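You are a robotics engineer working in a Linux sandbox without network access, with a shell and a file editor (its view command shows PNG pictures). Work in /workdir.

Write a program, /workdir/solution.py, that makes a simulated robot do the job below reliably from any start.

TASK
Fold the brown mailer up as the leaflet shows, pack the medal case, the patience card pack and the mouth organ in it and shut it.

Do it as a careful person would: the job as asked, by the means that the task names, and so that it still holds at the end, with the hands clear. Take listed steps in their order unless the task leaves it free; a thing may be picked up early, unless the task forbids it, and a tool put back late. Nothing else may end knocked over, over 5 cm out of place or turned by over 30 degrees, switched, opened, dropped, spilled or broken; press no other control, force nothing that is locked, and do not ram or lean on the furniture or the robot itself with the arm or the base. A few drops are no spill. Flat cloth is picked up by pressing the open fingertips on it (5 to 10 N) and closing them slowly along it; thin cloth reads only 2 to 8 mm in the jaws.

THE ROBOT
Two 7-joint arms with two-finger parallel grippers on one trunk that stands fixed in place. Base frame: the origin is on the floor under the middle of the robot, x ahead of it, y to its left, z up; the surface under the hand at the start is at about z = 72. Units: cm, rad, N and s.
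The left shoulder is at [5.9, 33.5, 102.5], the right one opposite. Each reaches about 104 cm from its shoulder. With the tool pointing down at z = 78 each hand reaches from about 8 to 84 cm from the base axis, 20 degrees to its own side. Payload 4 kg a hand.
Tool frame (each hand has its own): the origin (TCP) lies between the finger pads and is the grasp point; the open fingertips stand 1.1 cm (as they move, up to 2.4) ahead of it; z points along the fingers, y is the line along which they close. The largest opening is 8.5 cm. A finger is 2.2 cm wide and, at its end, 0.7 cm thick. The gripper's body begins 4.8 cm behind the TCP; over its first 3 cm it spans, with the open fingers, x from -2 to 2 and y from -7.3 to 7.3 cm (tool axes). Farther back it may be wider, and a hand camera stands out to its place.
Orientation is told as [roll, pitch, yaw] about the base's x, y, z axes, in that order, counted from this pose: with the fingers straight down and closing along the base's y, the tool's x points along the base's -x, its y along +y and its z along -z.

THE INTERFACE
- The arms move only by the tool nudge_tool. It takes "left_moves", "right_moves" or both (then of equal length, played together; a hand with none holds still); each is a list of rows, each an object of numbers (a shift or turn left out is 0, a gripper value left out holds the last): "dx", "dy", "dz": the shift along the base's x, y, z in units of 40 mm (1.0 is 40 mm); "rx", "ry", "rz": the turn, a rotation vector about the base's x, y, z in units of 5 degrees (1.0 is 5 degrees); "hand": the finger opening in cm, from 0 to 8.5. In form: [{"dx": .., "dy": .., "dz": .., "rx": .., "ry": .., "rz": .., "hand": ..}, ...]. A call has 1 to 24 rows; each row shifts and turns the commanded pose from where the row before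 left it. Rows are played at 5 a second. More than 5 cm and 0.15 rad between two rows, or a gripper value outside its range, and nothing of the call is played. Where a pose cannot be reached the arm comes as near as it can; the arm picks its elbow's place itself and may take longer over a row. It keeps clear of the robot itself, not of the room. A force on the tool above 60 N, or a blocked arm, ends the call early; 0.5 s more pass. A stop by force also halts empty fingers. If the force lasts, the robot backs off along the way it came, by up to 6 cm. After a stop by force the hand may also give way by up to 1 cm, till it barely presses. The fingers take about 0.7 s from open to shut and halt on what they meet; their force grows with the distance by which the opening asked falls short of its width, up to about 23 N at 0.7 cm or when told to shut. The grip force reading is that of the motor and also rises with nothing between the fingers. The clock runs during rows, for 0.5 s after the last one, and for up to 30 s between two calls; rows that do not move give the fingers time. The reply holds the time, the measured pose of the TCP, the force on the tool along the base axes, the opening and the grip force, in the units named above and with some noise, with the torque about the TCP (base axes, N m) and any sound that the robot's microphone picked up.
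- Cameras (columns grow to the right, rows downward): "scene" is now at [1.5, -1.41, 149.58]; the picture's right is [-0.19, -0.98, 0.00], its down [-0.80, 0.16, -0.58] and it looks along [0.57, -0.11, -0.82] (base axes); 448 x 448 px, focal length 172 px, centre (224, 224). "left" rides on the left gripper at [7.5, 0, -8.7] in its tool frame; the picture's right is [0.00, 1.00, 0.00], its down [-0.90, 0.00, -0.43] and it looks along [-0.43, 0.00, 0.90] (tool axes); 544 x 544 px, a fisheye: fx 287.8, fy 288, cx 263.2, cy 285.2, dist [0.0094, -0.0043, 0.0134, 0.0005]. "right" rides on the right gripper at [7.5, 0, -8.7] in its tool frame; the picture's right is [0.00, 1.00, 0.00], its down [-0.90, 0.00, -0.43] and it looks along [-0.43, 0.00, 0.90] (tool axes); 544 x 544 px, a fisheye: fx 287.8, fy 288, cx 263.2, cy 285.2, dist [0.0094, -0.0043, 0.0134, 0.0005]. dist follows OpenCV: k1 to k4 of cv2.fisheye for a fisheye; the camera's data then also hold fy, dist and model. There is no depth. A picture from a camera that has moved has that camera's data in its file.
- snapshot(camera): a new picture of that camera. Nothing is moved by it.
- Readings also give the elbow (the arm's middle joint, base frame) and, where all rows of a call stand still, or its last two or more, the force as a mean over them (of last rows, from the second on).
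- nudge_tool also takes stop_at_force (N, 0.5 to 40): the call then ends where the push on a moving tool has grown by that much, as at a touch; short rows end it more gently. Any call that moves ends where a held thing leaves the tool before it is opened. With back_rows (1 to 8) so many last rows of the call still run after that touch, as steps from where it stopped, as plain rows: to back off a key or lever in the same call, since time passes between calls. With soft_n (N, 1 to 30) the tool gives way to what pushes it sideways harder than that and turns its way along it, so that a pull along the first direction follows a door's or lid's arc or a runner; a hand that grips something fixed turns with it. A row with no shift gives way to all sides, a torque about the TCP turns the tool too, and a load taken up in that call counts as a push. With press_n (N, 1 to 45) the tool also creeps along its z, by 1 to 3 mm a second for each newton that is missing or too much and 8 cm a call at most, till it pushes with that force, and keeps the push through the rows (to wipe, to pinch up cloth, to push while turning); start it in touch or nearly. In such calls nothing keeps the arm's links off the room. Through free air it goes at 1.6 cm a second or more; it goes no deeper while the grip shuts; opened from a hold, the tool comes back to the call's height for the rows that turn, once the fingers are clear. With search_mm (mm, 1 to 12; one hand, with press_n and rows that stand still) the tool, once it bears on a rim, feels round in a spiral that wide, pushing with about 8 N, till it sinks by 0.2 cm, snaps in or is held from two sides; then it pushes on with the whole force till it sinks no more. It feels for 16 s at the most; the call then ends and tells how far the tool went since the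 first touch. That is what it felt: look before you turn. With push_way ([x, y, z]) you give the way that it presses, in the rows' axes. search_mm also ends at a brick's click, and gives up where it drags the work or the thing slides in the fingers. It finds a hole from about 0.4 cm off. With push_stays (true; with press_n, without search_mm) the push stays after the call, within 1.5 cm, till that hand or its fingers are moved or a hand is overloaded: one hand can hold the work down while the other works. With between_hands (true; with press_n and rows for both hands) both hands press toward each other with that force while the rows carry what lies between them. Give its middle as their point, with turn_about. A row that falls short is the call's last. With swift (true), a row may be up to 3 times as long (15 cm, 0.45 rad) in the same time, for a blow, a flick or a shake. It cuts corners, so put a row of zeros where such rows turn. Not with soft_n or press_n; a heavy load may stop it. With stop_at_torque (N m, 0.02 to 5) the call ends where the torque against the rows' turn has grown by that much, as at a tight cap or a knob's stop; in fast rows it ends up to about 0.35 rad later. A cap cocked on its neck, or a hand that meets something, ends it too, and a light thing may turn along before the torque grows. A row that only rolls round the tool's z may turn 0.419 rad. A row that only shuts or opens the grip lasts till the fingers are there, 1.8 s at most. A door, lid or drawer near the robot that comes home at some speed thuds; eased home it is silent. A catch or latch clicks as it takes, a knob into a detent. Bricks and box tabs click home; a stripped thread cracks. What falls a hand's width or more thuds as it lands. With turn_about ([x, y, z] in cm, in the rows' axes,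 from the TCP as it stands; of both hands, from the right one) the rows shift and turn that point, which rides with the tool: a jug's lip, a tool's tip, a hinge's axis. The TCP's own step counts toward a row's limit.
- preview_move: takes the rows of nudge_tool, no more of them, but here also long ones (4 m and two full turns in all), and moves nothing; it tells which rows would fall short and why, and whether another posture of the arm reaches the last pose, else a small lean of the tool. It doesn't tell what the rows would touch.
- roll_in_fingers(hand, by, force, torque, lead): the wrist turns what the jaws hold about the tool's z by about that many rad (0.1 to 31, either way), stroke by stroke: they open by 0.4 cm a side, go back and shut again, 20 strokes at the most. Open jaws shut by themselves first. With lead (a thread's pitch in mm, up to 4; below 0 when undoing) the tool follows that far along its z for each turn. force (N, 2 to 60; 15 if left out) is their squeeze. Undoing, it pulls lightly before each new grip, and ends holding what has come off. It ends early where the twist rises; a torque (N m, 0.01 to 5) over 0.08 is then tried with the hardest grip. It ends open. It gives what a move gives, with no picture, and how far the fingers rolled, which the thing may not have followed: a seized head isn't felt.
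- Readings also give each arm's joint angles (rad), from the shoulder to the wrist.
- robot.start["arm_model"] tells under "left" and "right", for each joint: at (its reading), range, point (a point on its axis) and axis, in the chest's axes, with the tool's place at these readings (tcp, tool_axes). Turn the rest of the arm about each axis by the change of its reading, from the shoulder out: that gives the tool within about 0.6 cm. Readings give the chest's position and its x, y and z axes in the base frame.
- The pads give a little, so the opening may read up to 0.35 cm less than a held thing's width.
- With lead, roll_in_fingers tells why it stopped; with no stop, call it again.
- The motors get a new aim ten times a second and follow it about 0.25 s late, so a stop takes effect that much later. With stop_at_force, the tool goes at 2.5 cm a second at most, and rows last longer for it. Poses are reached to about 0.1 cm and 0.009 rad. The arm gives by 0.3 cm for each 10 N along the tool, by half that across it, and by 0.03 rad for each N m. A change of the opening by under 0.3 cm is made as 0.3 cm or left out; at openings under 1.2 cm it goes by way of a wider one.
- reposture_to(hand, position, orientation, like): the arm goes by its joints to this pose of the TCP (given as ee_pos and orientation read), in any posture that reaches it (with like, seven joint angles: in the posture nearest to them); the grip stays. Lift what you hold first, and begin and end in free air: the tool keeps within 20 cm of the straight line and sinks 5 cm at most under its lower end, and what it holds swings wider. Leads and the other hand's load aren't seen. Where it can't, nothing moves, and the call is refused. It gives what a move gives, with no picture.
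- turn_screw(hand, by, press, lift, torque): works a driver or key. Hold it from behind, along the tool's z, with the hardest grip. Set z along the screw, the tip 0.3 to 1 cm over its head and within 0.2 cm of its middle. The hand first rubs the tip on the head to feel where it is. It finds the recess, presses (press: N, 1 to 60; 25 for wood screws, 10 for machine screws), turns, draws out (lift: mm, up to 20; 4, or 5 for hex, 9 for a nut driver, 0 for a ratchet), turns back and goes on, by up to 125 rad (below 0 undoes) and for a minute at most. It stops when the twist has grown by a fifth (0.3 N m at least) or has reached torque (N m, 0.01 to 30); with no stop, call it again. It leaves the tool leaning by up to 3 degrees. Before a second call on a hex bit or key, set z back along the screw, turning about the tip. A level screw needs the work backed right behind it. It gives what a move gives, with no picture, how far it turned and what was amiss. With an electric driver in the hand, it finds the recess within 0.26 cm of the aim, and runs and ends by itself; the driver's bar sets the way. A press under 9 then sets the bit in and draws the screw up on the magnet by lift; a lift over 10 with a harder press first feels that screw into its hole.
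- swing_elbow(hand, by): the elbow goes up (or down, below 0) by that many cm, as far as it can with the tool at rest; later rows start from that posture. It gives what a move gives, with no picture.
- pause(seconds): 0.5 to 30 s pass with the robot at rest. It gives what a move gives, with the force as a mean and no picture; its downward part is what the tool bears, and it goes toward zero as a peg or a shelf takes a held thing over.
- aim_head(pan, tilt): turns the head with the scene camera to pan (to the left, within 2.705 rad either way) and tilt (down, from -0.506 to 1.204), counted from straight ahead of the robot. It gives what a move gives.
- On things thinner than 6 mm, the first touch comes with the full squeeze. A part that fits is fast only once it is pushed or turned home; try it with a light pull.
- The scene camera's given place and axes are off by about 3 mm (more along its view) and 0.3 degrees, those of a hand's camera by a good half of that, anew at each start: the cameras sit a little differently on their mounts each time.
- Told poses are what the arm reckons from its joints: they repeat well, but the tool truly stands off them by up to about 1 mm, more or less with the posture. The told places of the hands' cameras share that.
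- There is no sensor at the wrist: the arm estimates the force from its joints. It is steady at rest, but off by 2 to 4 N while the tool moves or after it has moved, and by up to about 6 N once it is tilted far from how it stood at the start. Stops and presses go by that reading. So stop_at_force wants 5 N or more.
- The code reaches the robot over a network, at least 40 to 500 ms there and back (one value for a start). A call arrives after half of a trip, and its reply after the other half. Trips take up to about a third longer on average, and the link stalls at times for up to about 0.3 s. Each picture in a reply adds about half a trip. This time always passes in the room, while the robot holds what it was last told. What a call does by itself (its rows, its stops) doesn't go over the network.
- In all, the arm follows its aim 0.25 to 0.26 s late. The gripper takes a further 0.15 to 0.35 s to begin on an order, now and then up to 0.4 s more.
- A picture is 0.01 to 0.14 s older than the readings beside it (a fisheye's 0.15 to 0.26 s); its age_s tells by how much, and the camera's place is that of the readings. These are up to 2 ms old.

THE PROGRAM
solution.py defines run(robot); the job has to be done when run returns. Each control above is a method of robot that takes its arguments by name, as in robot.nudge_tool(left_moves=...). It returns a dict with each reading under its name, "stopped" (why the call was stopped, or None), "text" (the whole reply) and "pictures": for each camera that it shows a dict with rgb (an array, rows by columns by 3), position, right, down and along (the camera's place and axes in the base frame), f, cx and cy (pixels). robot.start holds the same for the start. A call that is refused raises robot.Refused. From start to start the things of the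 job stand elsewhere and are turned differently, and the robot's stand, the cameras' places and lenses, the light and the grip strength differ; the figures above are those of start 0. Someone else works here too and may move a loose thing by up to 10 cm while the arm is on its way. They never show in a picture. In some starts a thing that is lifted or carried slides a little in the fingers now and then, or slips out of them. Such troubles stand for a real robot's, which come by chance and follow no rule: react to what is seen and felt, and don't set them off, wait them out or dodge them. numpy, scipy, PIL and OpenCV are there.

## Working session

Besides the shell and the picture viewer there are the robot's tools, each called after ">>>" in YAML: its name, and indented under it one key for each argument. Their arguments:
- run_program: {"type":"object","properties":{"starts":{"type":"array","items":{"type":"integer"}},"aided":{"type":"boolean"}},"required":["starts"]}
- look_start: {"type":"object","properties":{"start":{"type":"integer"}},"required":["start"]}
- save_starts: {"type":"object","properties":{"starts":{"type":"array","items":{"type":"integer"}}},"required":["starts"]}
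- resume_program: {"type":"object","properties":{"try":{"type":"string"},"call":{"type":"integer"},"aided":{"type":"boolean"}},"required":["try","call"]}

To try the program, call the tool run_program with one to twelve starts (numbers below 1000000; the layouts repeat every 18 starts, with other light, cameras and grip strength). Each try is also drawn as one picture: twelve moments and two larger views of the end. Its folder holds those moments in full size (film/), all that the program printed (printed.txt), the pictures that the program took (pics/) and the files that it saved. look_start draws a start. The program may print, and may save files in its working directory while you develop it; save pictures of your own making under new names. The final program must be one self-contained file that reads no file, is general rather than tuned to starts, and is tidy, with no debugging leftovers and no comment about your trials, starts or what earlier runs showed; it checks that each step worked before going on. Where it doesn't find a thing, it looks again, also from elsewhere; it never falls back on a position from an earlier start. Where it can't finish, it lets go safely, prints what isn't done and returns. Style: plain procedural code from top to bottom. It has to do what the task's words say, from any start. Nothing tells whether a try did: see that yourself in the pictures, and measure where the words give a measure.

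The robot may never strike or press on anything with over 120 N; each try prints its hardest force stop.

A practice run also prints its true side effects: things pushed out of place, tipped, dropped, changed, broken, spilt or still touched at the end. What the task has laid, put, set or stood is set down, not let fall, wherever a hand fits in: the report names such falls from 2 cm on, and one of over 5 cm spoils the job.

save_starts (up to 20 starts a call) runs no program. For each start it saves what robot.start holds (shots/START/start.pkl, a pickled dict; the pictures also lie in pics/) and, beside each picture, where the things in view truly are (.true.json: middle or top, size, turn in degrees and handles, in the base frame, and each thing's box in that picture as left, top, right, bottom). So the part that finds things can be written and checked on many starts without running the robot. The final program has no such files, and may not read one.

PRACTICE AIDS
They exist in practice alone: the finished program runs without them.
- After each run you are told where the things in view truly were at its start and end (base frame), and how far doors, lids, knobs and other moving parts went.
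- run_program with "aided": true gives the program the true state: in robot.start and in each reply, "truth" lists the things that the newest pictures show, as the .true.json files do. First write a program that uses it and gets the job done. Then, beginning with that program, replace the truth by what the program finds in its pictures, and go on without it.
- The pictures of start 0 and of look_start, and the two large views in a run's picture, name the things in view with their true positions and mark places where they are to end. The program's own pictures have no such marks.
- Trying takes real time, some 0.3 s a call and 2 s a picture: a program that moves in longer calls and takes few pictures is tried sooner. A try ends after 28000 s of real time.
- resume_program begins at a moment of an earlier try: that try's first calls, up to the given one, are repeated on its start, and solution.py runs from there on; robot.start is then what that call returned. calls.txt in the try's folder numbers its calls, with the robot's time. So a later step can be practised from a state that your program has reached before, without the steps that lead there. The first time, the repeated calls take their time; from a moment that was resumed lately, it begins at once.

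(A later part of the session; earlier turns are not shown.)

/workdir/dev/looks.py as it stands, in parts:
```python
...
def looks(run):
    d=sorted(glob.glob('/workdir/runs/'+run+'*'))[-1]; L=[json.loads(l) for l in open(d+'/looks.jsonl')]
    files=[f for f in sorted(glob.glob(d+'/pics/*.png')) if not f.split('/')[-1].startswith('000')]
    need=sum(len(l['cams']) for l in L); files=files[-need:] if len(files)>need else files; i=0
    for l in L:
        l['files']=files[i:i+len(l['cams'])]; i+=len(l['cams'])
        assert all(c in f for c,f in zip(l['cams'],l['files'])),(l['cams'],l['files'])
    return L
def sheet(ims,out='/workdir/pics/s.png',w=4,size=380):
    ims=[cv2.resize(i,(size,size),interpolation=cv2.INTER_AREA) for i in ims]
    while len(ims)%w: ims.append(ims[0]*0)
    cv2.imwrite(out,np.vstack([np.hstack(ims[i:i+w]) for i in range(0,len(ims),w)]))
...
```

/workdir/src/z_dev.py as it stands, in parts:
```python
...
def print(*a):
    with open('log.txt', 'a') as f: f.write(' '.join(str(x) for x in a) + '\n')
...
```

```bash
cd /workdir; ./lg 3
```

```text
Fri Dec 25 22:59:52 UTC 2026
runs/042_start10 220 439.4 s snapshot
  park right 8.6s [0.7,0.7,1.3,1.6,-0.7,1.4,-2.4] -> [-0.2,0.3,-0.8,1.8,0.2,1.1,0.3]
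  park left 10.3s [0,0.6,-0.7,1.3,0.4,1.4,2.5] -> [0.4,0.7,-0.1,1.0,0.1,1.5,-0.8]
  [fold_box] t=19 [57.8, 9.6, 19.0] tilt 0 guess off 0.0,0.0,0  
  [shove] t=31 [49.7, 27.6, 2.0] tilt 0 guess off 0.1,0.0,-0  
  [shove] t=40 [48.2, 28.6, 5.0] tilt 0 guess off 0.0,0,0  
  [fold_front_wall] t=65 [48.6, 28.7, 5.0] tilt 0 guess off -0.4,-0.1,0  feL=-9 F=84 feR=-9
  [fold_back_wall] t=77 [57.5, 27.0, 135.0] tilt 0 guess off 0.0,0.0,0  
  [fold_back_wall] t=102 [57.6, 27.1, 135.0] tilt 0 guess off 0,0.1,0  B=73
  [fold_ear] t=120 [57.5, 27.0, 135.0] tilt 0 guess off 0.0,0.0,0  feL=86 F=90 B=69
  [fold_ear] t=132 [57.4, 27.0, 135.0] tilt 1 guess off -0.1,-0.1,0  beL=84 B=65
  [fold_ear] t=156 [54.6, 27.9, 312.0] tilt 0 guess off -0.1,0,0  B=65 feR=87
  [fold_ear] t=168 [54.5, 28.0, 312.0] tilt 1 guess off 0.0,0.0,0  B=64 beR=84
  [fold_side_wall] t=178 [54.5, 28.5, 312.0] tilt 0 guess off 0.4,-0.3,0  F=85 B=88
NOTE lock_side_wall 443 ['heard: click, click']
  [fold_side_wall] t=199 [54.4, 28.6, 312.0] tilt 0 guess off 0.1,0.0,0  F=88 feR=90 oR=90 iR=99 beR=90 tR=80
  park right 10.4s [0.4,0.2,0.1,1.8,0,1.1,1.9] -> [-0.2,0.3,-0.7,1.8,0.2,1.1,-1.4]
  [take_front_wall] t=221 [54.4, 28.6, 312.0] tilt 0 guess off 0.0,0.0,0  B=88
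  [fold_side_wall] t=233 [53.9, 27.9, 136.0] tilt 0 guess off 0,-0.1,-1  F=90
NOTE lock_side_wall 443 ['heard: click, click']
  [fold_side_wall] t=255 [53.9, 27.9, 135.0] tilt 0 guess off 0.0,0.0,1  feL=90
  park right 2.8s [0.2,0.2,-0.3,1.8,0.1,1.1,-1.3] -> [-0.1,0.3,-0.6,1.8,0.2,1.1,-0.6]
  [stand_for_packing] t=271 [48.9, 20.1, 0.0] tilt 0 guess off 0.1,-0.1,0  tL=80 B=89
  park left 8.0s [-1.3,0.7,-1.6,1.8,0.8,1.4,1.2] -> [-0.9,0.3,-0.6,1.8,0.2,1.1,-1.3]
   medal case [61.2, -31.9, 74.0] 115.0 0
   medal case [61.2, -31.9, 74.0] 115.0 0
  [put_in] t=297 [48.9, 20.1, 0.0] tilt 0 guess off 0.0,0.0,0  oL=90 beL=90 iL=99
  [put_in] t=304 [48.9, 20.1, 0.0] tilt 0 guess off 0.0,0.0,0  
   patience card pack [70.0, -27.6, 74.0] 101.0 0
   patience card pack [70.0, -27.6, 74.0] 101.0 0
  [put_in] t=323 [48.9, 20.1, 0.0] tilt 0 guess off 0.0,0.0,0  
  [put_in] t=330 [48.9, 20.1, 0.0] tilt 0 guess off 0.0,0.0,0  
   mouth organ [79.1, -24.7, 74.1] 117.0 0
   mouth organ [79.1, -24.7, 74.1] 117.0 0
  [put_in] t=347 [48.9, 20.1, 0.0] tilt 0 guess off 0.0,0.0,0  
  [put_in] t=353 [48.9, 20.1, 0.0] tilt 0 guess off 0.0,0.0,0  
  [fold_flap] t=371 [48.9, 20.2, 0.0] tilt 0 guess off 0.0,-0.1,0  T=68
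flap ok    t=371 |l e[0,0,0] F[0,-1,-1] g0.3 |r e[0,0,0] F[0,-2,0] g0
  [fold_wing] t=387 [49.1, 20.2, 0.0] tilt 0 guess off -0.2,0.0,0  wR=97
wing ok    t=387 |l e[0,0,0] F[1,-1,-2] g0.3 |r e[0,0,0] F[0,-1,0] g0
  [fold_wing] t=410 [49.1, 20.1, 0.0] tilt 0 guess off 0.0,0.1,0  wL=94
wing ok    t=410 |l e[0,0,0] F[1,-1,-2] g0 |r e[0,0,0] F[-1,-3,-1] g0.3
  park right 5.2s [1.1,0.3,0.9,1.9,-0.3,1.1,-1.7] -> [-0.2,0.3,-0.7,1.8,0.2,1.1,-2.2]
  [tuck_lid] t=425 [49.1, 20.1, 0.0] tilt 0 guess off 0.0,0.0,0  wL=94 T=68 wR=97
  [tuck_lid] t=436 [48.2, 20.1, 0.0] tilt 0 guess off 0.9,0.0,0  L=91 T=89
lid ok     t=436 |l e[0,0,0] F[0,-3,-2] g4.6 |r e[0,0,0] F[-1,-1,-1] g3.0
  [main] t=439 [48.2, 20.1, 0.0] tilt 0 guess off 0.0,0.0,0  
runs/042_start7 20 47.2 s snapshot
  park right 6.9s [0.4,0.4,-0.3,1.4,0.1,1.3,2.4] -> [-0.2,0.3,-0.8,1.8,0.2,1.1,0.3]
  park left 8.1s [0.5,0.7,1.2,1.5,-0.6,1.4,-2.5] -> [-0.3,0.5,-0.4,1.2,0.2,1.4,0.1]
  [fold_box] t=15 [57.0, 35.9, -11.0] tilt 0 guess off 0.0,0.0,0  
  [shove] t=24 [47.9, 32.8, -3.0] tilt 0 guess off 0.1,0.5,3  
  [fold_front_wall] t=47 [49.0, 33.5, -4.0] tilt 0 guess off -1.0,-0.8,1  F=1
FAILED the front wall does not stand t=47 |l e[0,0,0] F[2,0,-1] g6.0 |r e[0,0,0] F[-2,4,1] g0
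ne 710, in main
    fold_box()
    ~~~~~~~~^^
  File "solution.py", line 640, in fold_box
    fold_front_wall()
    ~~~~~~~~~~~~~~~^^
  File "solution.py", line 299, in fold_front_wall
    require(look('front')['front'] > 65, 'the front wall does not stand')
    ~~~~~~~^^^^^^^^^^^^^^^^^^^^^^^^^^^^^^^^^^^^^^^^^^^^^^^^^^^^^^^^^^^^^^
  File "solution.py", line 699, in require
    if not ok and not any(k in trouble for k in ('ear', 'click')): raise Stuck(trouble)
                                                                   ^^^^^^^^^^^^^^^^^^^^
<run_path>.Stuck: the front wall does not stand

runs/042_start9 207 416.3 s nudge_tool
  park right 6.7s [-0.5,0.6,-1.3,1.5,0.6,1.5,2.4] -> [-0.2,0.3,-0.7,1.8,0.2,1.1,0.3]
  park left 9.0s [-0.2,0.4,-0.6,1.5,0.2,1.4,2.7] -> [0.2,0.6,-0.2,1.1,0.1,1.4,-0.1]
  [fold_box] t=16 [56.6, 16.0, -15.0] tilt 0 guess off 0.0,0.0,0  
  [shove] t=30 [48.2, 23.9, 19.0] tilt 0 guess off -0.1,-0.8,2  
  [fold_front_wall] t=55 [48.4, 24.1, 18.0] tilt 0 guess off -0.3,-0.1,1  F=85 feL=-12 feR=-12
  [fold_back_wall] t=66 [57.6, 26.9, 135.0] tilt 0 guess off 0.1,0.0,0  
  [fold_back_wall] t=91 [57.7, 27.0, 135.0] tilt 0 guess off 0,0.1,0  B=72
  [fold_ear] t=108 [57.5, 27.0, 135.0] tilt 0 guess off 0.0,0.0,0  F=90 feL=85 B=69
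  [fold_ear] t=120 [57.5, 27.0, 135.0] tilt 0 guess off 0.0,0.0,0  B=63 beL=83
  [fold_ear] t=143 [54.5, 28.0, 312.0] tilt 0 guess off 0.0,0.0,0  feR=86 B=64
  [fold_ear] t=155 [54.5, 28.0, 312.0] tilt 0 guess off 0.0,0.0,0  B=62 beR=84
  [fold_side_wall] t=166 [54.5, 28.3, 312.0] tilt 0 guess off 0.2,-0.2,0  F=86 B=88
NOTE lock_side_wall 443 ['heard: click, click']
  [fold_side_wall] t=186 [54.4, 28.4, 312.0] tilt 0 guess off 0.1,0.0,0  F=88 feR=90 iR=98 oR=90 tR=81 beR=90
  park right 11.1s [0.4,0.2,0,1.8,0.0,1.1,1.9] -> [-0.2,0.3,-0.7,1.8,0.2,1.1,-1.4]
  [take_front_wall] t=209 [54.4, 28.4, 312.0] tilt 0 guess off 0.0,0.0,0  B=88
  [fold_side_wall] t=220 [54.0, 27.9, 135.0] tilt 0 guess off 0.1,-0.1,0  F=90
NOTE lock_side_wall 443 ['heard: click, click']
  [fold_side_wall] t=243 [54.0, 27.8, 135.0] tilt 0 guess off 0.1,-0.1,0  feL=90
  park right 2.8s [0.1,0.2,-0.4,1.8,0.1,1.1,-1.3] -> [-0.1,0.3,-0.6,1.8,0.2,1.1,-0.6]
  [stand_for_packing] t=258 [49.0, 20.0, 0.0] tilt 0 guess off 0.0,0.0,0  tL=81 B=89
  park left 9.5s [-1.1,0.3,-0.8,1.8,0.3,1.1,1.7] -> [-0.9,0.3,-0.6,1.8,0.2,1.1,-1.3]
   medal case [61.2, -18.1, 74.0] 77.0 0
   medal case [61.2, -18.1, 74.0] 77.0 0
  [put_in] t=284 [49.0, 20.0, 0.0] tilt 0 guess off 0.0,0.0,0  oL=90 iL=98 beL=90
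  [put_in] t=290 [49.0, 20.0, 0.0] tilt 0 guess off 0.0,0.0,0  
   patience card pack [70.9, -20.2, 74.0] 63.0 0
   patience card pack [70.9, -20.2, 74.0] 63.0 0
  [put_in] t=306 [49.0, 20.0, 0.0] tilt 0 guess off 0.0,0.0,0  
  [put_in] t=312 [49.0, 20.0, 0.0] tilt 0 guess off 0.0,0.0,0  
   mouth organ [79.8, -23.5, 74.1] 79.0 0
   mouth organ [79.8, -23.5, 74.1] 79.0 0
  [put_in] t=330 [49.0, 20.0, 0.0] tilt 0 guess off 0.0,0.0,0  
  [put_in] t=336 [49.0, 20.0, 0.0] tilt 0 guess off 0.0,0.0,0  
  [fold_flap] t=353 [49.0, 20.1, 0.0] tilt 0 guess off 0.0,-0.1,0  T=68
flap ok    t=353 |l e[0,0,0] F[2,2,-2] g0.3 |r e[0,0,0] F[-1,2,1] g0
  [fold_wing] t=368 [49.2, 20.0, 0.0] tilt 0 guess off -0.2,0.1,0  wR=99
wing ok    t=368 |l e[0,0,0] F[1,1,-2] g0.3 |r e[0,0,0] F[-1,-1,-4] g0
  [fold_wing] t=392 [49.2, 20.0, 0.0] tilt 0 guess off 0.0,0.0,0  wL=95
wing ok    t=392 |l e[0,0,0] F[2,2,-1] g0 |r e[0,0,0] F[0,0,0] g0.3
  park right 5.8s [1.3,0.4,1.2,1.9,-0.4,1.2,-1.5] -> [-0.1,0.3,-0.7,1.8,0.2,1.1,-2.2]
  [tuck_lid] t=409 [49.2, 20.0, 0.0] tilt 0 guess off 0.0,0.0,0  wL=95 T=68 wR=96
NOTE tuck_lid 610 ['stopped in row 9 (left hand): the force on the tool passed its limit at 62 N (the readings are from after the stop); the commanded pose is now the mea']
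12, in main
    shut(); wait(2); look(); record('end', ['scene'])
    ~~~~^^
  File "solution.py", line 627, in shut
    check(tuck_lid(), 'lid')
          ~~~~~~~~^^
  File "solution.py", line 610, in tuck_lid
    move(left=[on_top(lid) for lid in (22, 16, 10, 5, 0, -2)], step=0.7)
    ~~~~^^^^^^^^^^^^^^^^^^^^^^^^^^^^^^^^^^^^^^^^^^^^^^^^^^^^^^^^^^^^^^^^
  File "solution.py", line 169, in move
    raise Stuck(stopped)
<run_path>.Stuck: stopped in row 9 (left hand): the force on the tool passed its limit at 62 N (the readings are from after the stop); the commanded pose is now the measured one
```

```bash
cd /workdir; python3 - <<'E'
import sys; sys.path.insert(0,'dev')
from looks import *
for r in ('042_start9','042_start10'):
    L=looks(r); print(r,[(i,l['tag'][:9]) for i,l in enumerate(L)][14:]); l=[l for l in L if l['tag']=='fold_flap'][0]; print(l['box'],{n:(t['centre'],t['yaw'],t['tilt']) for n,t in l['things'].items()})
L=looks('042_start9'); ims=[]
for k,c in ((17,1),(18,1),(21,1),(22,1),(25,1),(26,1),(27,0),(27,1),(28,0),(28,1),(29,0),(30,0)):
    im=cv2.imread(L[k]['files'][c]); cv2.putText(im,f"{k} {L[k]['tag']} {'lr'[c]}",(5,25),0,0.9,(0,255,255),2); ims.append(im)
sheet(ims)
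E
```

```text
042_start9 [(14, 'stand_for'), (15, 'medal cas'), (16, 'medal cas'), (17, 'put_in'), (18, 'put_in'), (19, 'patience '), (20, 'patience '), (21, 'put_in'), (22, 'put_in'), (23, 'mouth org'), (24, 'mouth org'), (25, 'put_in'), (26, 'put_in'), (27, 'fold_flap'), (28, 'fold_wing'), (29, 'fold_wing'), (30, 'tuck_lid')]
[49.0, 20.1, 0.0] {'medal case': ([49.4, 24.5, 73.2], -1.0, 0), 'patience card pack': ([49.3, 15.6, 73.2], 1.0, 0), 'mouth organ': ([49.4, 20.1, 73.3], 1.0, 0)}
042_start10 [(14, 'fold_side'), (15, 'stand_for'), (16, 'medal cas'), (17, 'medal cas'), (18, 'put_in'), (19, 'put_in'), (20, 'patience '), (21, 'patience '), (22, 'put_in'), (23, 'put_in'), (24, 'mouth org'), (25, 'mouth org'), (26, 'put_in'), (27, 'put_in'), (28, 'fold_flap'), (29, 'fold_wing'), (30, 'fold_wing'), (31, 'tuck_lid'), (32, 'tuck_lid'), (33, 'main'), (34, 'end')]
[48.9, 20.2, 0.0] {'medal case': ([49.2, 25.1, 73.1], 179.0, 0), 'patience card pack': ([48.9, 15.5, 73.1], 0.0, 0), 'mouth organ': ([49.3, 20.3, 73.2], 179.0, 0)}
```

View /workdir/pics/s.png

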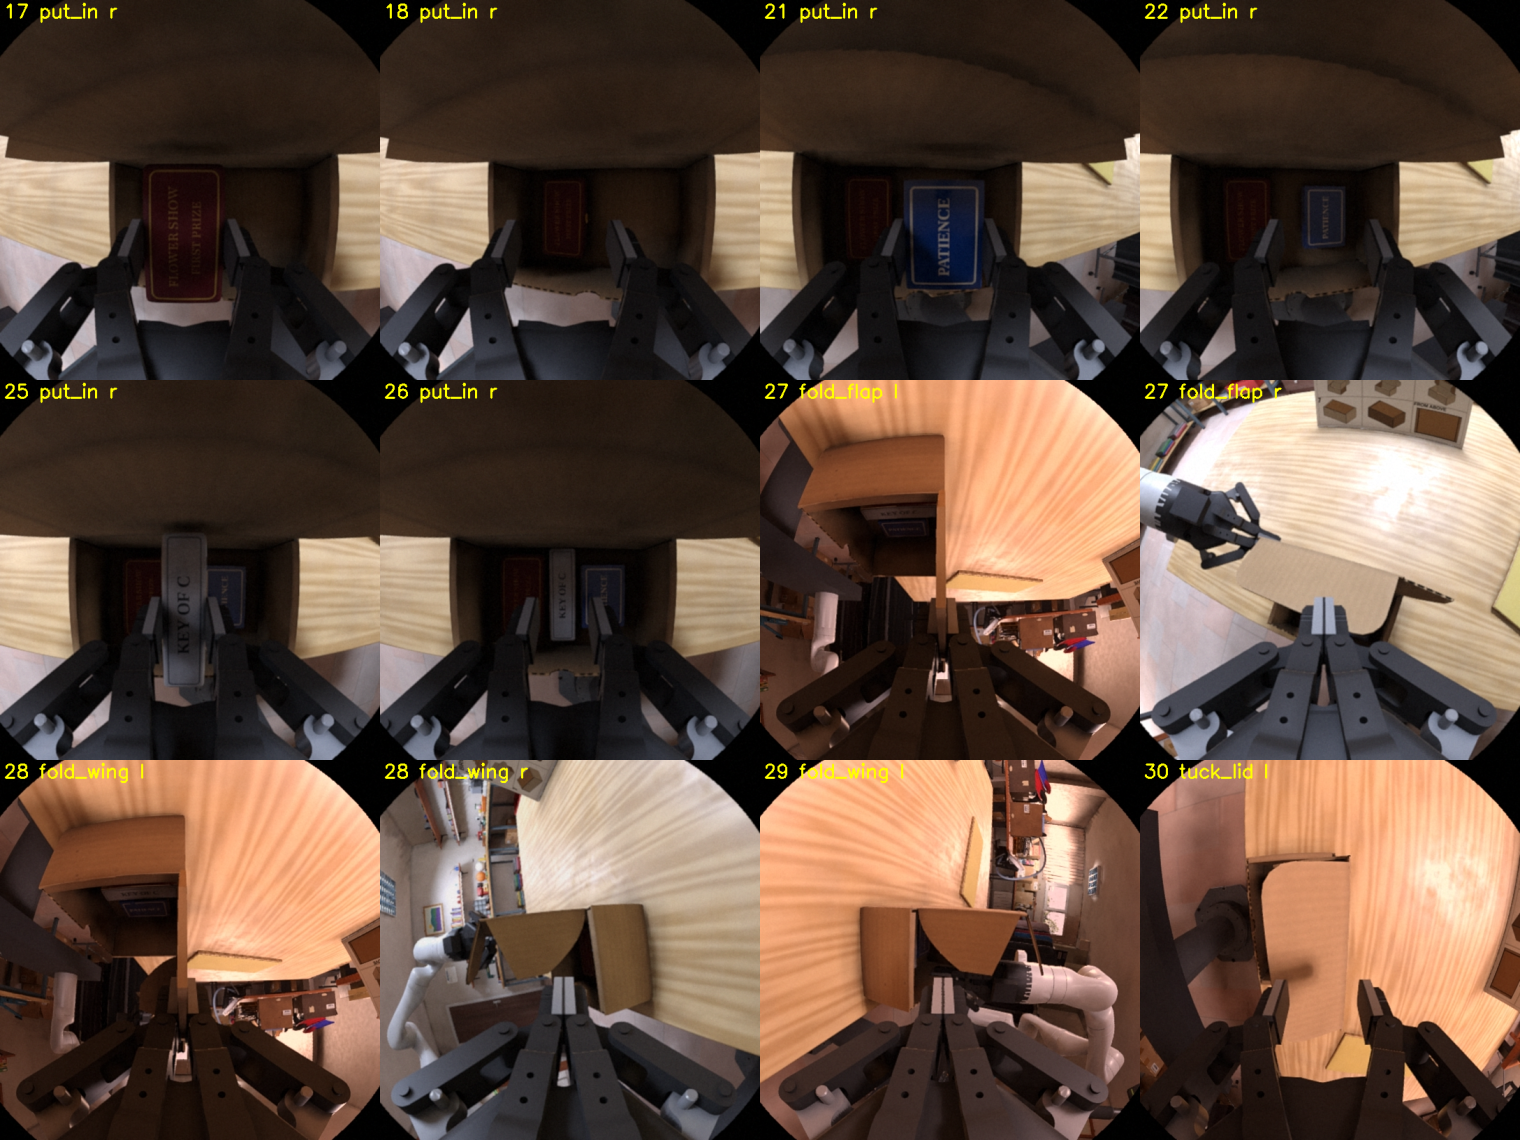

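View /workdir/runs/042_start9/film.png

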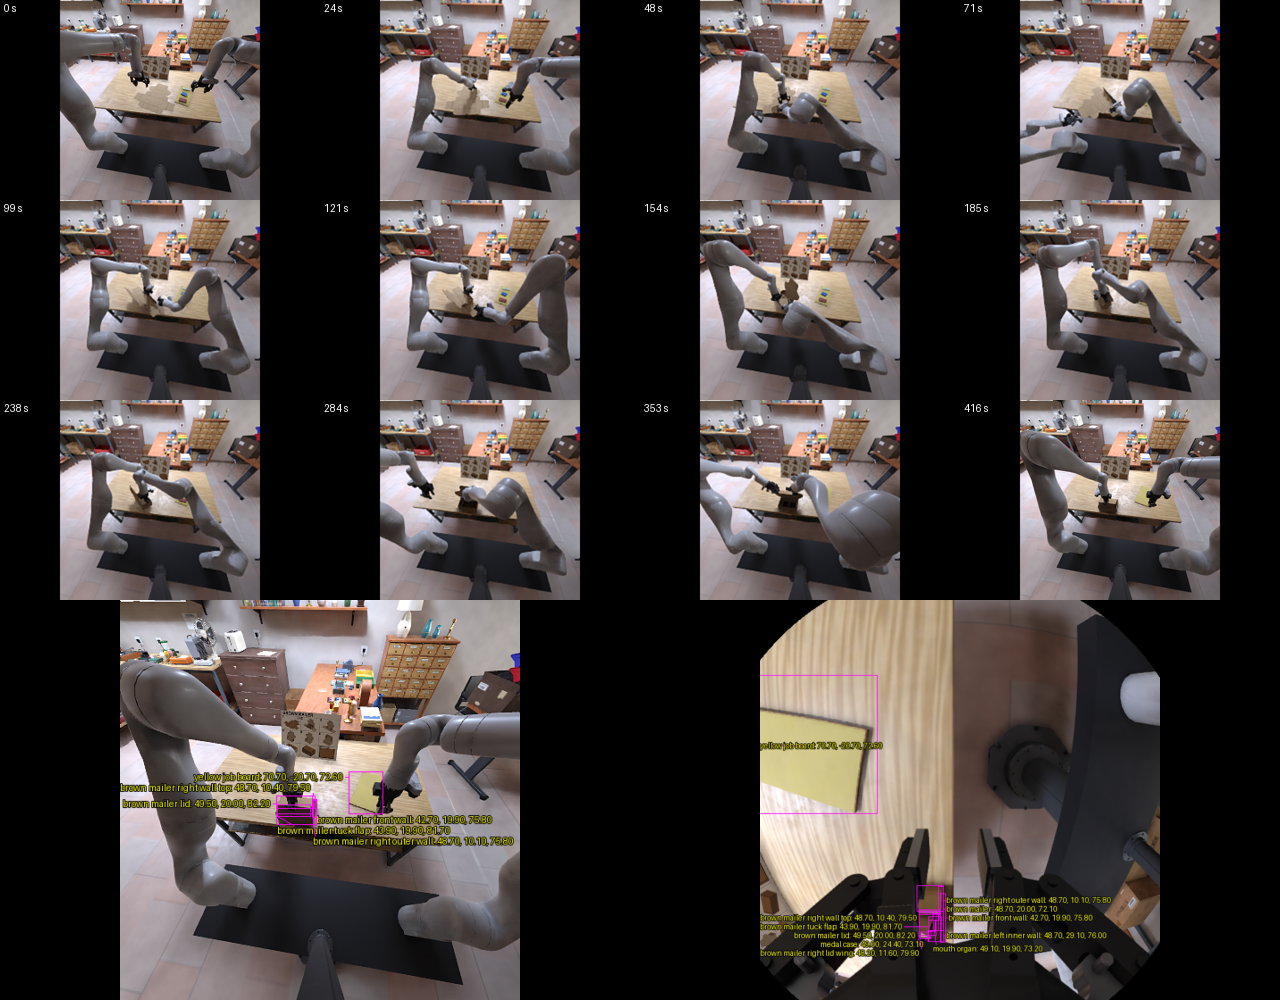

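```bash
cd /workdir; ls; wc -l src/*.py dev/*.py; cat mk; cat src/a_arm.py src/b_see.py
```

```text
__pycache__
dev
lg
mk
pics
runs
shots
solution.py
src
start0
tab.py
  192 src/a_arm.py
    7 src/b_see.py
  276 src/c_fold.py
   64 src/d_pack.py
   89 src/e_shut.py
   20 src/f_run.py
   59 src/z_dev.py
   18 dev/cam.py
   64 dev/dry.py
   37 dev/dry2.py
  113 dev/lib0.py
  103 dev/lib1.py
   21 dev/looks.py
   89 dev/model.py
    8 dev/sheet.py
  135 dev/steps1.py
  107 dev/steps2.py
   14 dev/top.py
   67 dev/vis.py
 1483 total
#!/bin/bash
# usage: ./mk <<EOF (body of main)
cd /workdir; cat src/[a-f]_*.py src/z_dev.py > solution.py; echo "def main(robot):" >> solution.py; sed 's/^/    /' >> solution.py; python3 -m py_compile solution.py; date
"""Fold the brown mailer, pack three things in it and shut it.

Lengths are in cm and angles in degrees. The mailer's own frame has its origin under the middle of its
bottom, X toward the lid and Y to the left; "box" is that frame's x, y and yaw on the table. The panels
are lifted from below where they stick out over the table's near edge, and every crease is bent well past
its final angle, because the card springs back.
"""
import re

import cv2
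import numpy as np
from scipy.spatial.transform import Rotation

TABLE = 72.0
X, Y, Z = np.eye(3)
HANDS = ('left', 'right')
SHOULDER = {'left': (5.9, 33.5, 102.5), 'right': (5.9, -33.5, 102.5)}
MID_SPIN = {'left': 170.0, 'right': 215.0}
FINGERS_DOWN = np.diag([-1.0, 1.0, -1.0])
S = {}


class Stuck(Exception):
    """A step has failed."""


def require(condition, trouble):
    if not condition:
        raise Stuck(trouble)


# ---------------------------------------------------------------- geometry

def cs(angle):
    return np.cos(np.radians(angle)), np.sin(np.radians(angle))


def wrap(angle, middle=0.0):
    return (angle - middle + 180) % 360 - 180 + middle


def turned(axis, angle):
    return Rotation.from_rotvec(np.multiply(axis, angle), degrees=True).as_matrix()


def swing(out, up, angle):
    """Direction of a panel folded by angle from out toward up, and the way in which it is moving."""
    c, s = cs(angle)
    return out * c + up * s, up * c - out * s


def world(point, box=None):
    x, y, yaw = S['box'] if box is None else box
    return np.array([x, y, TABLE]) + turned(Z, yaw) @ point


# A hand's pose q is x, y, z of the TCP, its lean about x and about y, and its spin about the fingers.

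def axes(q):
    return turned([q[3], q[4], 0], 1) @ turned(Z, q[5]) @ FINGERS_DOWN


def as_pose(position, tool, spin):
    """The pose with these tool axes whose spin is nearest to the given one."""
    axis = np.cross(-Z, tool[:, 2])
    size = np.linalg.norm(axis)
    lean = axis / max(size, 1e-9) * np.degrees(np.arctan2(size, -tool[2, 2]))
    upright = turned(lean, -1) @ tool @ FINGERS_DOWN
    return np.r_[position, lean[:2], wrap(np.degrees(np.arctan2(upright[1, 0], upright[0, 0])), spin)]


def tip_length(gap):
    """How far the fingertips stand ahead of the TCP at this opening."""
    return np.sqrt(5.75**2 - (gap / 2 - 0.57)**2) - 3.3


def wrist_reach(hand, q):
    return np.linalg.norm(q[:3] - 30.95 * axes(q)[:, 2] - SHOULDER[hand])


def pose(hand, tip, tilt=0, toward=0, camera=180, gap=0.0, way=None, box=None):
    """The hand with its fingertips at tip, leaning by tilt to the bearing toward, its camera at the bearing
    camera, all in the mailer's frame. With way, tip is the corner of the fingertips that leads that way."""
    yaw = (S['box'] if box is None else box)[2]
    c, s = cs(toward + yaw)
    q = np.array([0, 0, 0, -tilt * s, tilt * c, wrap(camera + yaw - 180, MID_SPIN[hand])])
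    offset = tip_length(gap) * Z
    if way is not None:
        offset += np.clip(12 * axes(q).T @ turned(Z, yaw) @ way, -1, 1) * [1.1, gap / 2 + 0.7, 0]
    q[:3] = world(tip, box) - axes(q) @ offset
    return q


def shifted(q, x=0.0, y=0.0, z=0.0):
    return q + np.r_[turned(Z, S['box'][2]) @ [x, y, z], 0, 0, 0]


def raised(q, height):
    """The pose q, at least this high above the table."""
    return np.r_[q[:2], max(q[2], TABLE + height), q[3:]]


def backed(q, by):
    return np.r_[q[:3] - by * axes(q)[:, 2], q[3:]]


# ---------------------------------------------------------------- moving

def measured(hand, spin):
    reply = S['reply']
    tool = Rotation.from_euler('xyz', reply[hand + '_orientation']).as_matrix() @ FINGERS_DOWN
    return as_pose(reply[hand + '_ee_pos'], tool, spin)


def opening(hand):
    return S['reply'][hand + '_finger_gap']


def take_in(reply):
    S['reply'] = reply
    S['clicks'] += sum(line.count('click') for line in reply['text'].splitlines() if line.startswith('heard'))


def row(a, b, gap):
    turn = Rotation.from_matrix(axes(b) @ axes(a).T).as_rotvec(degrees=True)
    numbers = dict(zip(('dx', 'dy', 'dz', 'rx', 'ry', 'rz'), np.r_[(b[:3] - a[:3]) / 4, turn / 5].tolist()))
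    return numbers if gap is None else dict(numbers, hand=float(gap))


def rows_needed(a, b, step):
    tools = [axes(q) for q in np.linspace(a, b, 9)]
    turn = 8 * max(Rotation.from_matrix(after @ before.T).magnitude() for before, after in zip(tools, tools[1:]))
    return int(np.ceil(max(np.linalg.norm(b[:3] - a[:3]) / step, turn / 0.143, 1e-6)))


def in_rows(ways, step):
    """The hands' ways from where they stand, cut into equally many rows."""
    paths = {hand: [S[hand]] for hand in ways}
    for i in range(max(map(len, ways.values()))):
        legs = {hand: (paths[hand][-1], way[min(i, len(way) - 1)]) for hand, way in ways.items()}
        count = max(rows_needed(a, b, step) for a, b in legs.values())
        for hand, (a, b) in legs.items():
            paths[hand] += list(np.linspace(a, b, count + 1)[1:])
    return paths


def move(left=(), right=(), left_gap=None, right_gap=None, step=4.5, carrying=False, **options):
    """Take the hands together through lists of poses, by step cm a row at most.
    False where a touch that was asked for, or the loss of what is being carried, ends the move."""
    gaps = {'left': left_gap, 'right': right_gap}
    ways = {hand: list(way) or [S[hand]] for hand, way in zip(HANDS, (left, right))
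            if len(way) or gaps[hand] is not None}
    for _ in range(8):
        paths = in_rows(ways, step)
        rows = {hand + '_moves': [row(a, b, gaps[hand]) for a, b in zip(path, path[1:25])]
                for hand, path in paths.items()}
        take_in(S['robot'].nudge_tool(**rows, **options))
        stopped = S['reply']['stopped'] or ''
        short = re.search(r'out of reach\D*(\d+)', S['reply']['text'])
        panel_left = not carrying and re.search(r'row (\d+).*left the tool', stopped)
        played = int(short[1]) if short else int(panel_left[1]) - 1 if panel_left else 24
        for hand, path in paths.items():
            reached = path[:played + 1][-1]
            S[hand] = measured(hand, reached[5]) if stopped or short else reached
            ways[hand] = path[played + 1:]
        if stopped and not panel_left:
            if carrying or options:
                return False
            raise Stuck(stopped)
        if not any(ways.values()):
            return True
    raise Stuck('a pose is out of reach')


def park(hand, spin, place=None):
    """Put the hand upright out of the way, or at place, with the elbow up and a little outward."""
    side = 1 if hand == 'right' else -1
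    q = np.r_[place or (S['edge'], 15 - 33 * side, TABLE + 26), 0, 0, spin]
    bearing = np.arctan2(q[1] - SHOULDER[hand][1], q[0] - SHOULDER[hand][0])
    like = [side * bearing - 0.4, 0.6, -0.6, 1.5, 0.3, 1.2, side * (np.radians(spin - 180) - bearing)]
    take_in(S['robot'].reposture_to(hand=hand, position=q[:3].tolist(), like=like,
                                    orientation=[0.0, 0.0, float(np.radians(wrap(spin)))]))
    S[hand] = measured(hand, spin)


def move_hand(hand, way=(), gap=None, **options):
    return move(**{hand: way, hand + '_gap': gap}, **options)


def wait(seconds):
    take_in(S['robot'].pause(seconds=seconds))


THINGS = {
    'medal case': {'size': (9.0, 5.0, 1.7), 'y': 4.35},
    'patience card pack': {'size': (6.8, 4.7, 1.7), 'y': -4.2},
    'mouth organ': {'size': (10.0, 2.7, 1.9), 'y': 0.0},
}
```

```bash
cd /workdir; cat src/c_fold.py
```

```text
# ---------------------------------------------------------------- getting the flat blank to the table's edge

CENTROID, GYRATION = 6.1, 14.5
NOTCHES = ((6.55, 15.45, range(185, 256, 10)), (24.1, 9.3, range(195, 256, 10)))
RIGHT_CORNERS = np.array([(-12.8, -14.8, 0), (-5.3, -24.7, 0), (5.3, -24.7, 0), (21.4, -15, 0), (31.2, -7, 0)])


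def misfit(box):
    """Under 1 where the front wall sticks out over the edge and both hands can get at it."""
    x, y, yaw = box
    return np.linalg.norm([(x - S['edge'] - 8.3) / 1.4, max(0, abs(yaw - 16) - 14) / 12, max(0, abs(y - 26) - 6) / 7])


def right_end(box):
    return box[1] + (RIGHT_CORNERS @ turned(Z, box[2])[1]).min()


def shove_path(notch, bearing):
    """Where the blank slides to, cm by cm, when it is pushed steadily at the notch."""
    force = np.r_[cs(bearing), 0]
    spin = np.degrees(np.cross(notch - CENTROID * X, force)[2]) / GYRATION**2
    middle, yaw, path = world(CENTROID * X), S['box'][2], [S['box']]
    for _ in range(18):
        middle = middle + turned(Z, yaw + spin / 2) @ force
        yaw += spin
        path.append(np.r_[(middle - CENTROID * turned(Z, yaw)[:, 0])[:2], yaw])
    return path


def plan_shove():
    """The notch and the path that bring the blank nearest to its place and keep it off the things on the right."""
    limit = min(right_end(S['box']), 8)
    options = []
    for side in (1, -1):
        for x, y, bearings in NOTCHES:
            notch = np.array([x, y * side, 0])
            for bearing in bearings:
                path = shove_path(notch, bearing * side)
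                swept = np.maximum.accumulate([max(0, limit - right_end(box)) for box in path])
                options += [(misfit(box) + 0.7 * swept[i] + 0.01 * abs(box[2] - path[0][2]), notch, path[:i + 1])
                            for i, box in enumerate(path) if i]
    return min(options, key=lambda option: option[0])[1:]


def shove():
    """Push the blank once with the shut left fingertips in a notch of its outline."""
    notch, path = plan_shove()
    side = np.sign(notch[1])

    def pin(box, out, z):
        return pose('left', notch + [out, out * side, z], 35, 180 + 40 * side, 40 * side, way=-Z, box=box)

    move(left=[pin(path[0], 1.1, 8), pin(path[0], 1.1, 1.5)], left_gap=0)
    move(left=[pin(path[0], 1.1, -0.15)] + [pin(box, 0, -0.15) for box in path], step=1.2)
    S['box'] = path[-1]
    move(left=[pin(path[-1], 0.5, 0.5), pin(path[-1], 0.5, 4)])
    move(left=[pose('left', [3, 0, 30], camera=0)], left_gap=6)
    look()


def bring_to_edge():
    for _ in range(8):
        if misfit(S['box']) < 1:
            return
        shove()
    raise Stuck("the blank could not be brought to the table's edge")


# ---------------------------------------------------------------- folding the box

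def pushing(hand, hinge, out, up, radius, angle, width=None, **style):
    """The shut fingertips against the underside of a panel that is folded by angle, radius from its hinge.
    Where the fingers would cut the panel's free edge, width from the hinge, they lie on that edge instead."""
    along, way = swing(out, up, angle)
    q = pose(hand, hinge + radius * along - 0.15 * way, way=way, **style)
    ahead = turned(Z, -S['box'][2]) @ axes(q)[:, 2]
    if width and ahead @ way < 0:
        q = pose(hand, hinge + width * along - 0.15 * way + (width - radius) * ahead, way=way, **style)
    return q


def fold_front_wall():
    bring_to_edge()
    yaw = S['box'][2]
    y, toward = np.clip(yaw, -5, 5), np.interp(S['box'][1], [18, 32], [222, 238]) - yaw

    def at(angle):
        return pushing('right', np.array([-5.9, y, 0.15]), -X, Z, 5.8, angle, 7.3,
                       tilt=57, toward=toward, camera=toward - 180)

    hold = pose('left', [4.6, 0, -0.8], 12, 0, 0, 6, way=-Z)
    start = backed(at(-10), 4)
    move([shifted(hold, z=8), shifted(hold, z=2)], [shifted(start, z=9), start], 6, 0)
    move(left=[hold], step=0.7)
    move(right=[at(angle) for angle in [*range(-10, 131, 10), *range(132, 159, 2)]])
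    wait(4)
    move(right=[at(140), at(120), at(100), at(75), backed(at(75), 13)])
    move(left=[raised(hold, 12), raised(front_grip(270), 27)])
    require(look('front')['front'] > 65, 'the front wall does not stand')


def front_grip(camera, y=0, tilt=0, box=None):
    return pose('left', [-5.9, y, 4.3], tilt, camera, camera, box=box)


def pinch(hand, what):
    move_hand(hand, gap=0)
    require(0.15 < opening(hand) < 0.8, f'the {what} is not between the fingers')


def let_go(hand):
    S['grip'] = None
    move_hand(hand, gap=4)
    move_hand(hand, [backed(S[hand], 6.5)])


def take_front_wall(*grip):
    """Pinch the front wall with the left hand, which stands it upright and gives a handle on the mailer."""
    if S['grip'] == grip:
        return
    above = backed(front_grip(*grip), 6.5)
    if np.linalg.norm(S['left'][:2] - above[:2]) > 3:
        move(left=[raised(S['left'], 29), raised(above, 29)], left_gap=5.5)
        look('back')
    move(left=[backed(front_grip(*grip), 6.5), front_grip(*grip)], left_gap=5.5)
    pinch('left', 'front wall')
    S['grip'], S['angle']['front'] = grip, 90


def slide(grip, x, y, yaw):
    """Slide the mailer by its front wall to a place whose x counts from the table's edge. It turns the way that
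    the wrist allows, and makes wide turns farther left, clear of the things on the right."""
    take_front_wall(*grip)
    start, end = S['box'], np.array([S['edge'] + x, y, yaw])
    turn = front_grip(*grip, box=end)[5] - S['left'][5]
    end[2] = start[2] + turn
    stops = [start, end]
    if abs(turn) > 60:
        stops[1:1] = [np.array([S['edge'] + 17, 33, start[2] + share * turn]) for share in (0.18, 0.75)]
    way = [S['left']]
    for a, b in zip(stops, stops[1:]):
        for box in np.linspace(a, b, int(abs(b[2] - a[2]) / 20) + 2)[1:]:
            q = front_grip(*grip, box=box)
            way.append(np.r_[q[:5], wrap(q[5], way[-1][5])])
    move(left=way[1:], step=3)
    S['box'] = np.array([S['edge'] + x, y, yaw])
    require(opening('left') > 0.15, 'the front wall has slipped from the fingers')


def fold_back_wall():
    def at(angle):
        return pushing('left', np.array([5.9, 5.0, 0.15]), X, Z, 23.3, angle, 25.3, tilt=50, toward=0, camera=180)

    slide((270,), 17.5, 27, 135)
    let_go('left')
    look()
    hold = pose('right', [-1, 16.4, -0.8], 48, 90, 270, 6, way=-Z)
    start = backed(at(-4), 4.5)
    move([shifted(start, z=12), start], [shifted(hold, z=11), shifted(hold, z=2)], 0, 6)
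    move(right=[hold], step=0.7)
    move(left=[at(angle) for angle in np.linspace(-4, 141, 21)])
    wait(4)
    move(left=[at(angle) for angle in np.linspace(131, 70, 7)] + [backed(at(70), 5)])
    move(right=[shifted(hold, z=7), backed(shifted(hold, z=7), 7)])
    move(left=[raised(S['left'], 29), raised(front_grip(90), 29)], left_gap=5.5)
    require(look('back')['back'] > 55, 'the back wall does not stand')


SIDE_PLACE = {1: (14, 28, 135), -1: (14.5, 28, 312)}


def fold_ear(wall, side):
    slide((90,), *((17.5, 27, 135) if side > 0 else SIDE_PLACE[side]))
    end = 1 if wall == 'back' else -1
    up, inward = swing(end * X, Z, S['angle'][wall])
    hinge = np.array([5.9 * end, 9.48 * side, 0.15]) + 3.3 * up

    def at(angle):
        skew = side * np.interp(angle, [0, 90], [0, 13]) * (end > 0)
        return pushing('right', hinge, side * Y, inward, 3.9, angle, 5.3,
                       tilt=55, toward=90 * side + skew, camera=180 + skew)

    first = -24 if end > 0 else -42
    move(right=[backed(at(first), 5.5), at(first)], right_gap=0)
    move(right=[at(angle) for angle in np.linspace(first, 150, 13)[1:]])
    wait(4)
    move(right=[at(120), at(90), backed(at(80), 7)] + [backed(at(80), 16)] * (end > 0 and side > 0))
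    ear = f'{wall} ear {side}'
    require(look('back', ear)[ear] > 65, 'an ear has not stayed in')


def take_flap():
    """Stand the back wall upright by holding the tuck flap with the left hand."""
    def at(angle, radius, tilt):
        return pose('left', np.array([5.9, 3, 0.15]) + radius * swing(X, Z, angle)[0], tilt, 90, 90)

    let_go('left')
    start = at(S['angle']['back'], 21.5, 0)
    move(left=[raised(S['left'], 29), shifted(start, z=5.5), start], left_gap=8.5)
    move(left=[at((S['angle']['back'] + 90) / 2, 22.3, 6), at(90, 22.3, 12)], left_gap=4)
    pinch('left', 'flap')
    S['angle']['back'] = 90


def roll_side_wall(side):
    """Raise the outer wall and roll the inner one over the ears with one finger of the open right hand."""
    out, gap = side * Y, 6.0

    def finger(tip, tilt, way):
        q = pose('right', tip, tilt, 90 * side, 180, gap)
        inner = swing(-out, Z, tilt)[0]
        return shifted(q, *(-inner * (gap / 2 + 0.35 + 0.35 * np.clip(12 * inner @ way, -1, 1))))

    def lifting(angle, tilt=55):
        along, way = swing(out, Z, angle)
        return finger(9.82 * out + 0.15 * Z + np.interp(angle, [0, 30], [13.8, 12.6]) * along - 0.15 * way, tilt, way)

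    def rolling(angle):
        along, way = swing(Z, -out, angle)
        y, radius, tilt = (np.interp(angle, [0, 90, 160], values)
                           for values in ((9.8, 9.2, 9.2), (5.3, 4.8, 4.8), (55, 25, 0)))
        return finger(y * out + 7.45 * Z + radius * along - 0.15 * way, tilt, way)

    move(right=[shifted(lifting(-8, 42), 0, 2.5 * side, 9), shifted(lifting(-8, 52), y=2.5 * side), lifting(-8)],
         right_gap=gap)
    move(right=[lifting(angle) for angle in range(0, 91, 10)])
    move(right=[rolling(angle) for angle in [*range(15, 151, 15), 160]], step=1.5)
    move(right=[pose('right', 9.2 * out + 0.75 * Z, gap=2.0)], right_gap=5, step=1.5)


def lock_side_wall(side):
    """Squeeze the double wall together and press on its top, so that its tabs click into their slots."""
    def at(z):
        return pose('right', [0, 9.45 * side, z], gap=1.0)

    S['clicks'] = 0
    move(right_gap=0)
    move(right=[at(0)], step=0.3)
    thickness = opening('right')
    move(right_gap=3)
    move(right=[at(9.5)])
    move(right_gap=0)
    move(right=[at(z) for z in (8.3, 7.9, 7.5, 7.1, 6.7, 6.7, 10)])
    move(right=[pose('right', [-1, 11 * side, 19], 15, 90 * side)])
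    return thickness < 1.3 and S['clicks'] > 0


def leave_mailer(hand, spin):
    """Take the hand from the mailer to its own side."""
    side = 1 if hand == 'right' else -1
    move_hand(hand, [raised(S[hand], 20), np.array([S['edge'], 15 - 33 * side, TABLE + 26, 0, 0, S[hand][5]])])
    park(hand, spin)


def fold_side_wall(side):
    slide((270, -3, 10) if side > 0 else (90,), *SIDE_PLACE[side])
    if side < 0:
        take_flap()
    look()
    roll_side_wall(side)
    locked = lock_side_wall(side)
    look()
    leave_mailer('right', 135 if side < 0 else 180)
    if side < 0:
        let_go('left')
    require(locked, 'a side wall has not clicked home')


def stand_for_packing():
    slide((270, -3, 10), 9, 20, 0)
    let_go('left')
    move(left=[raised(S['left'], 24)])
    look('back')
    leave_mailer('left', 270)
```

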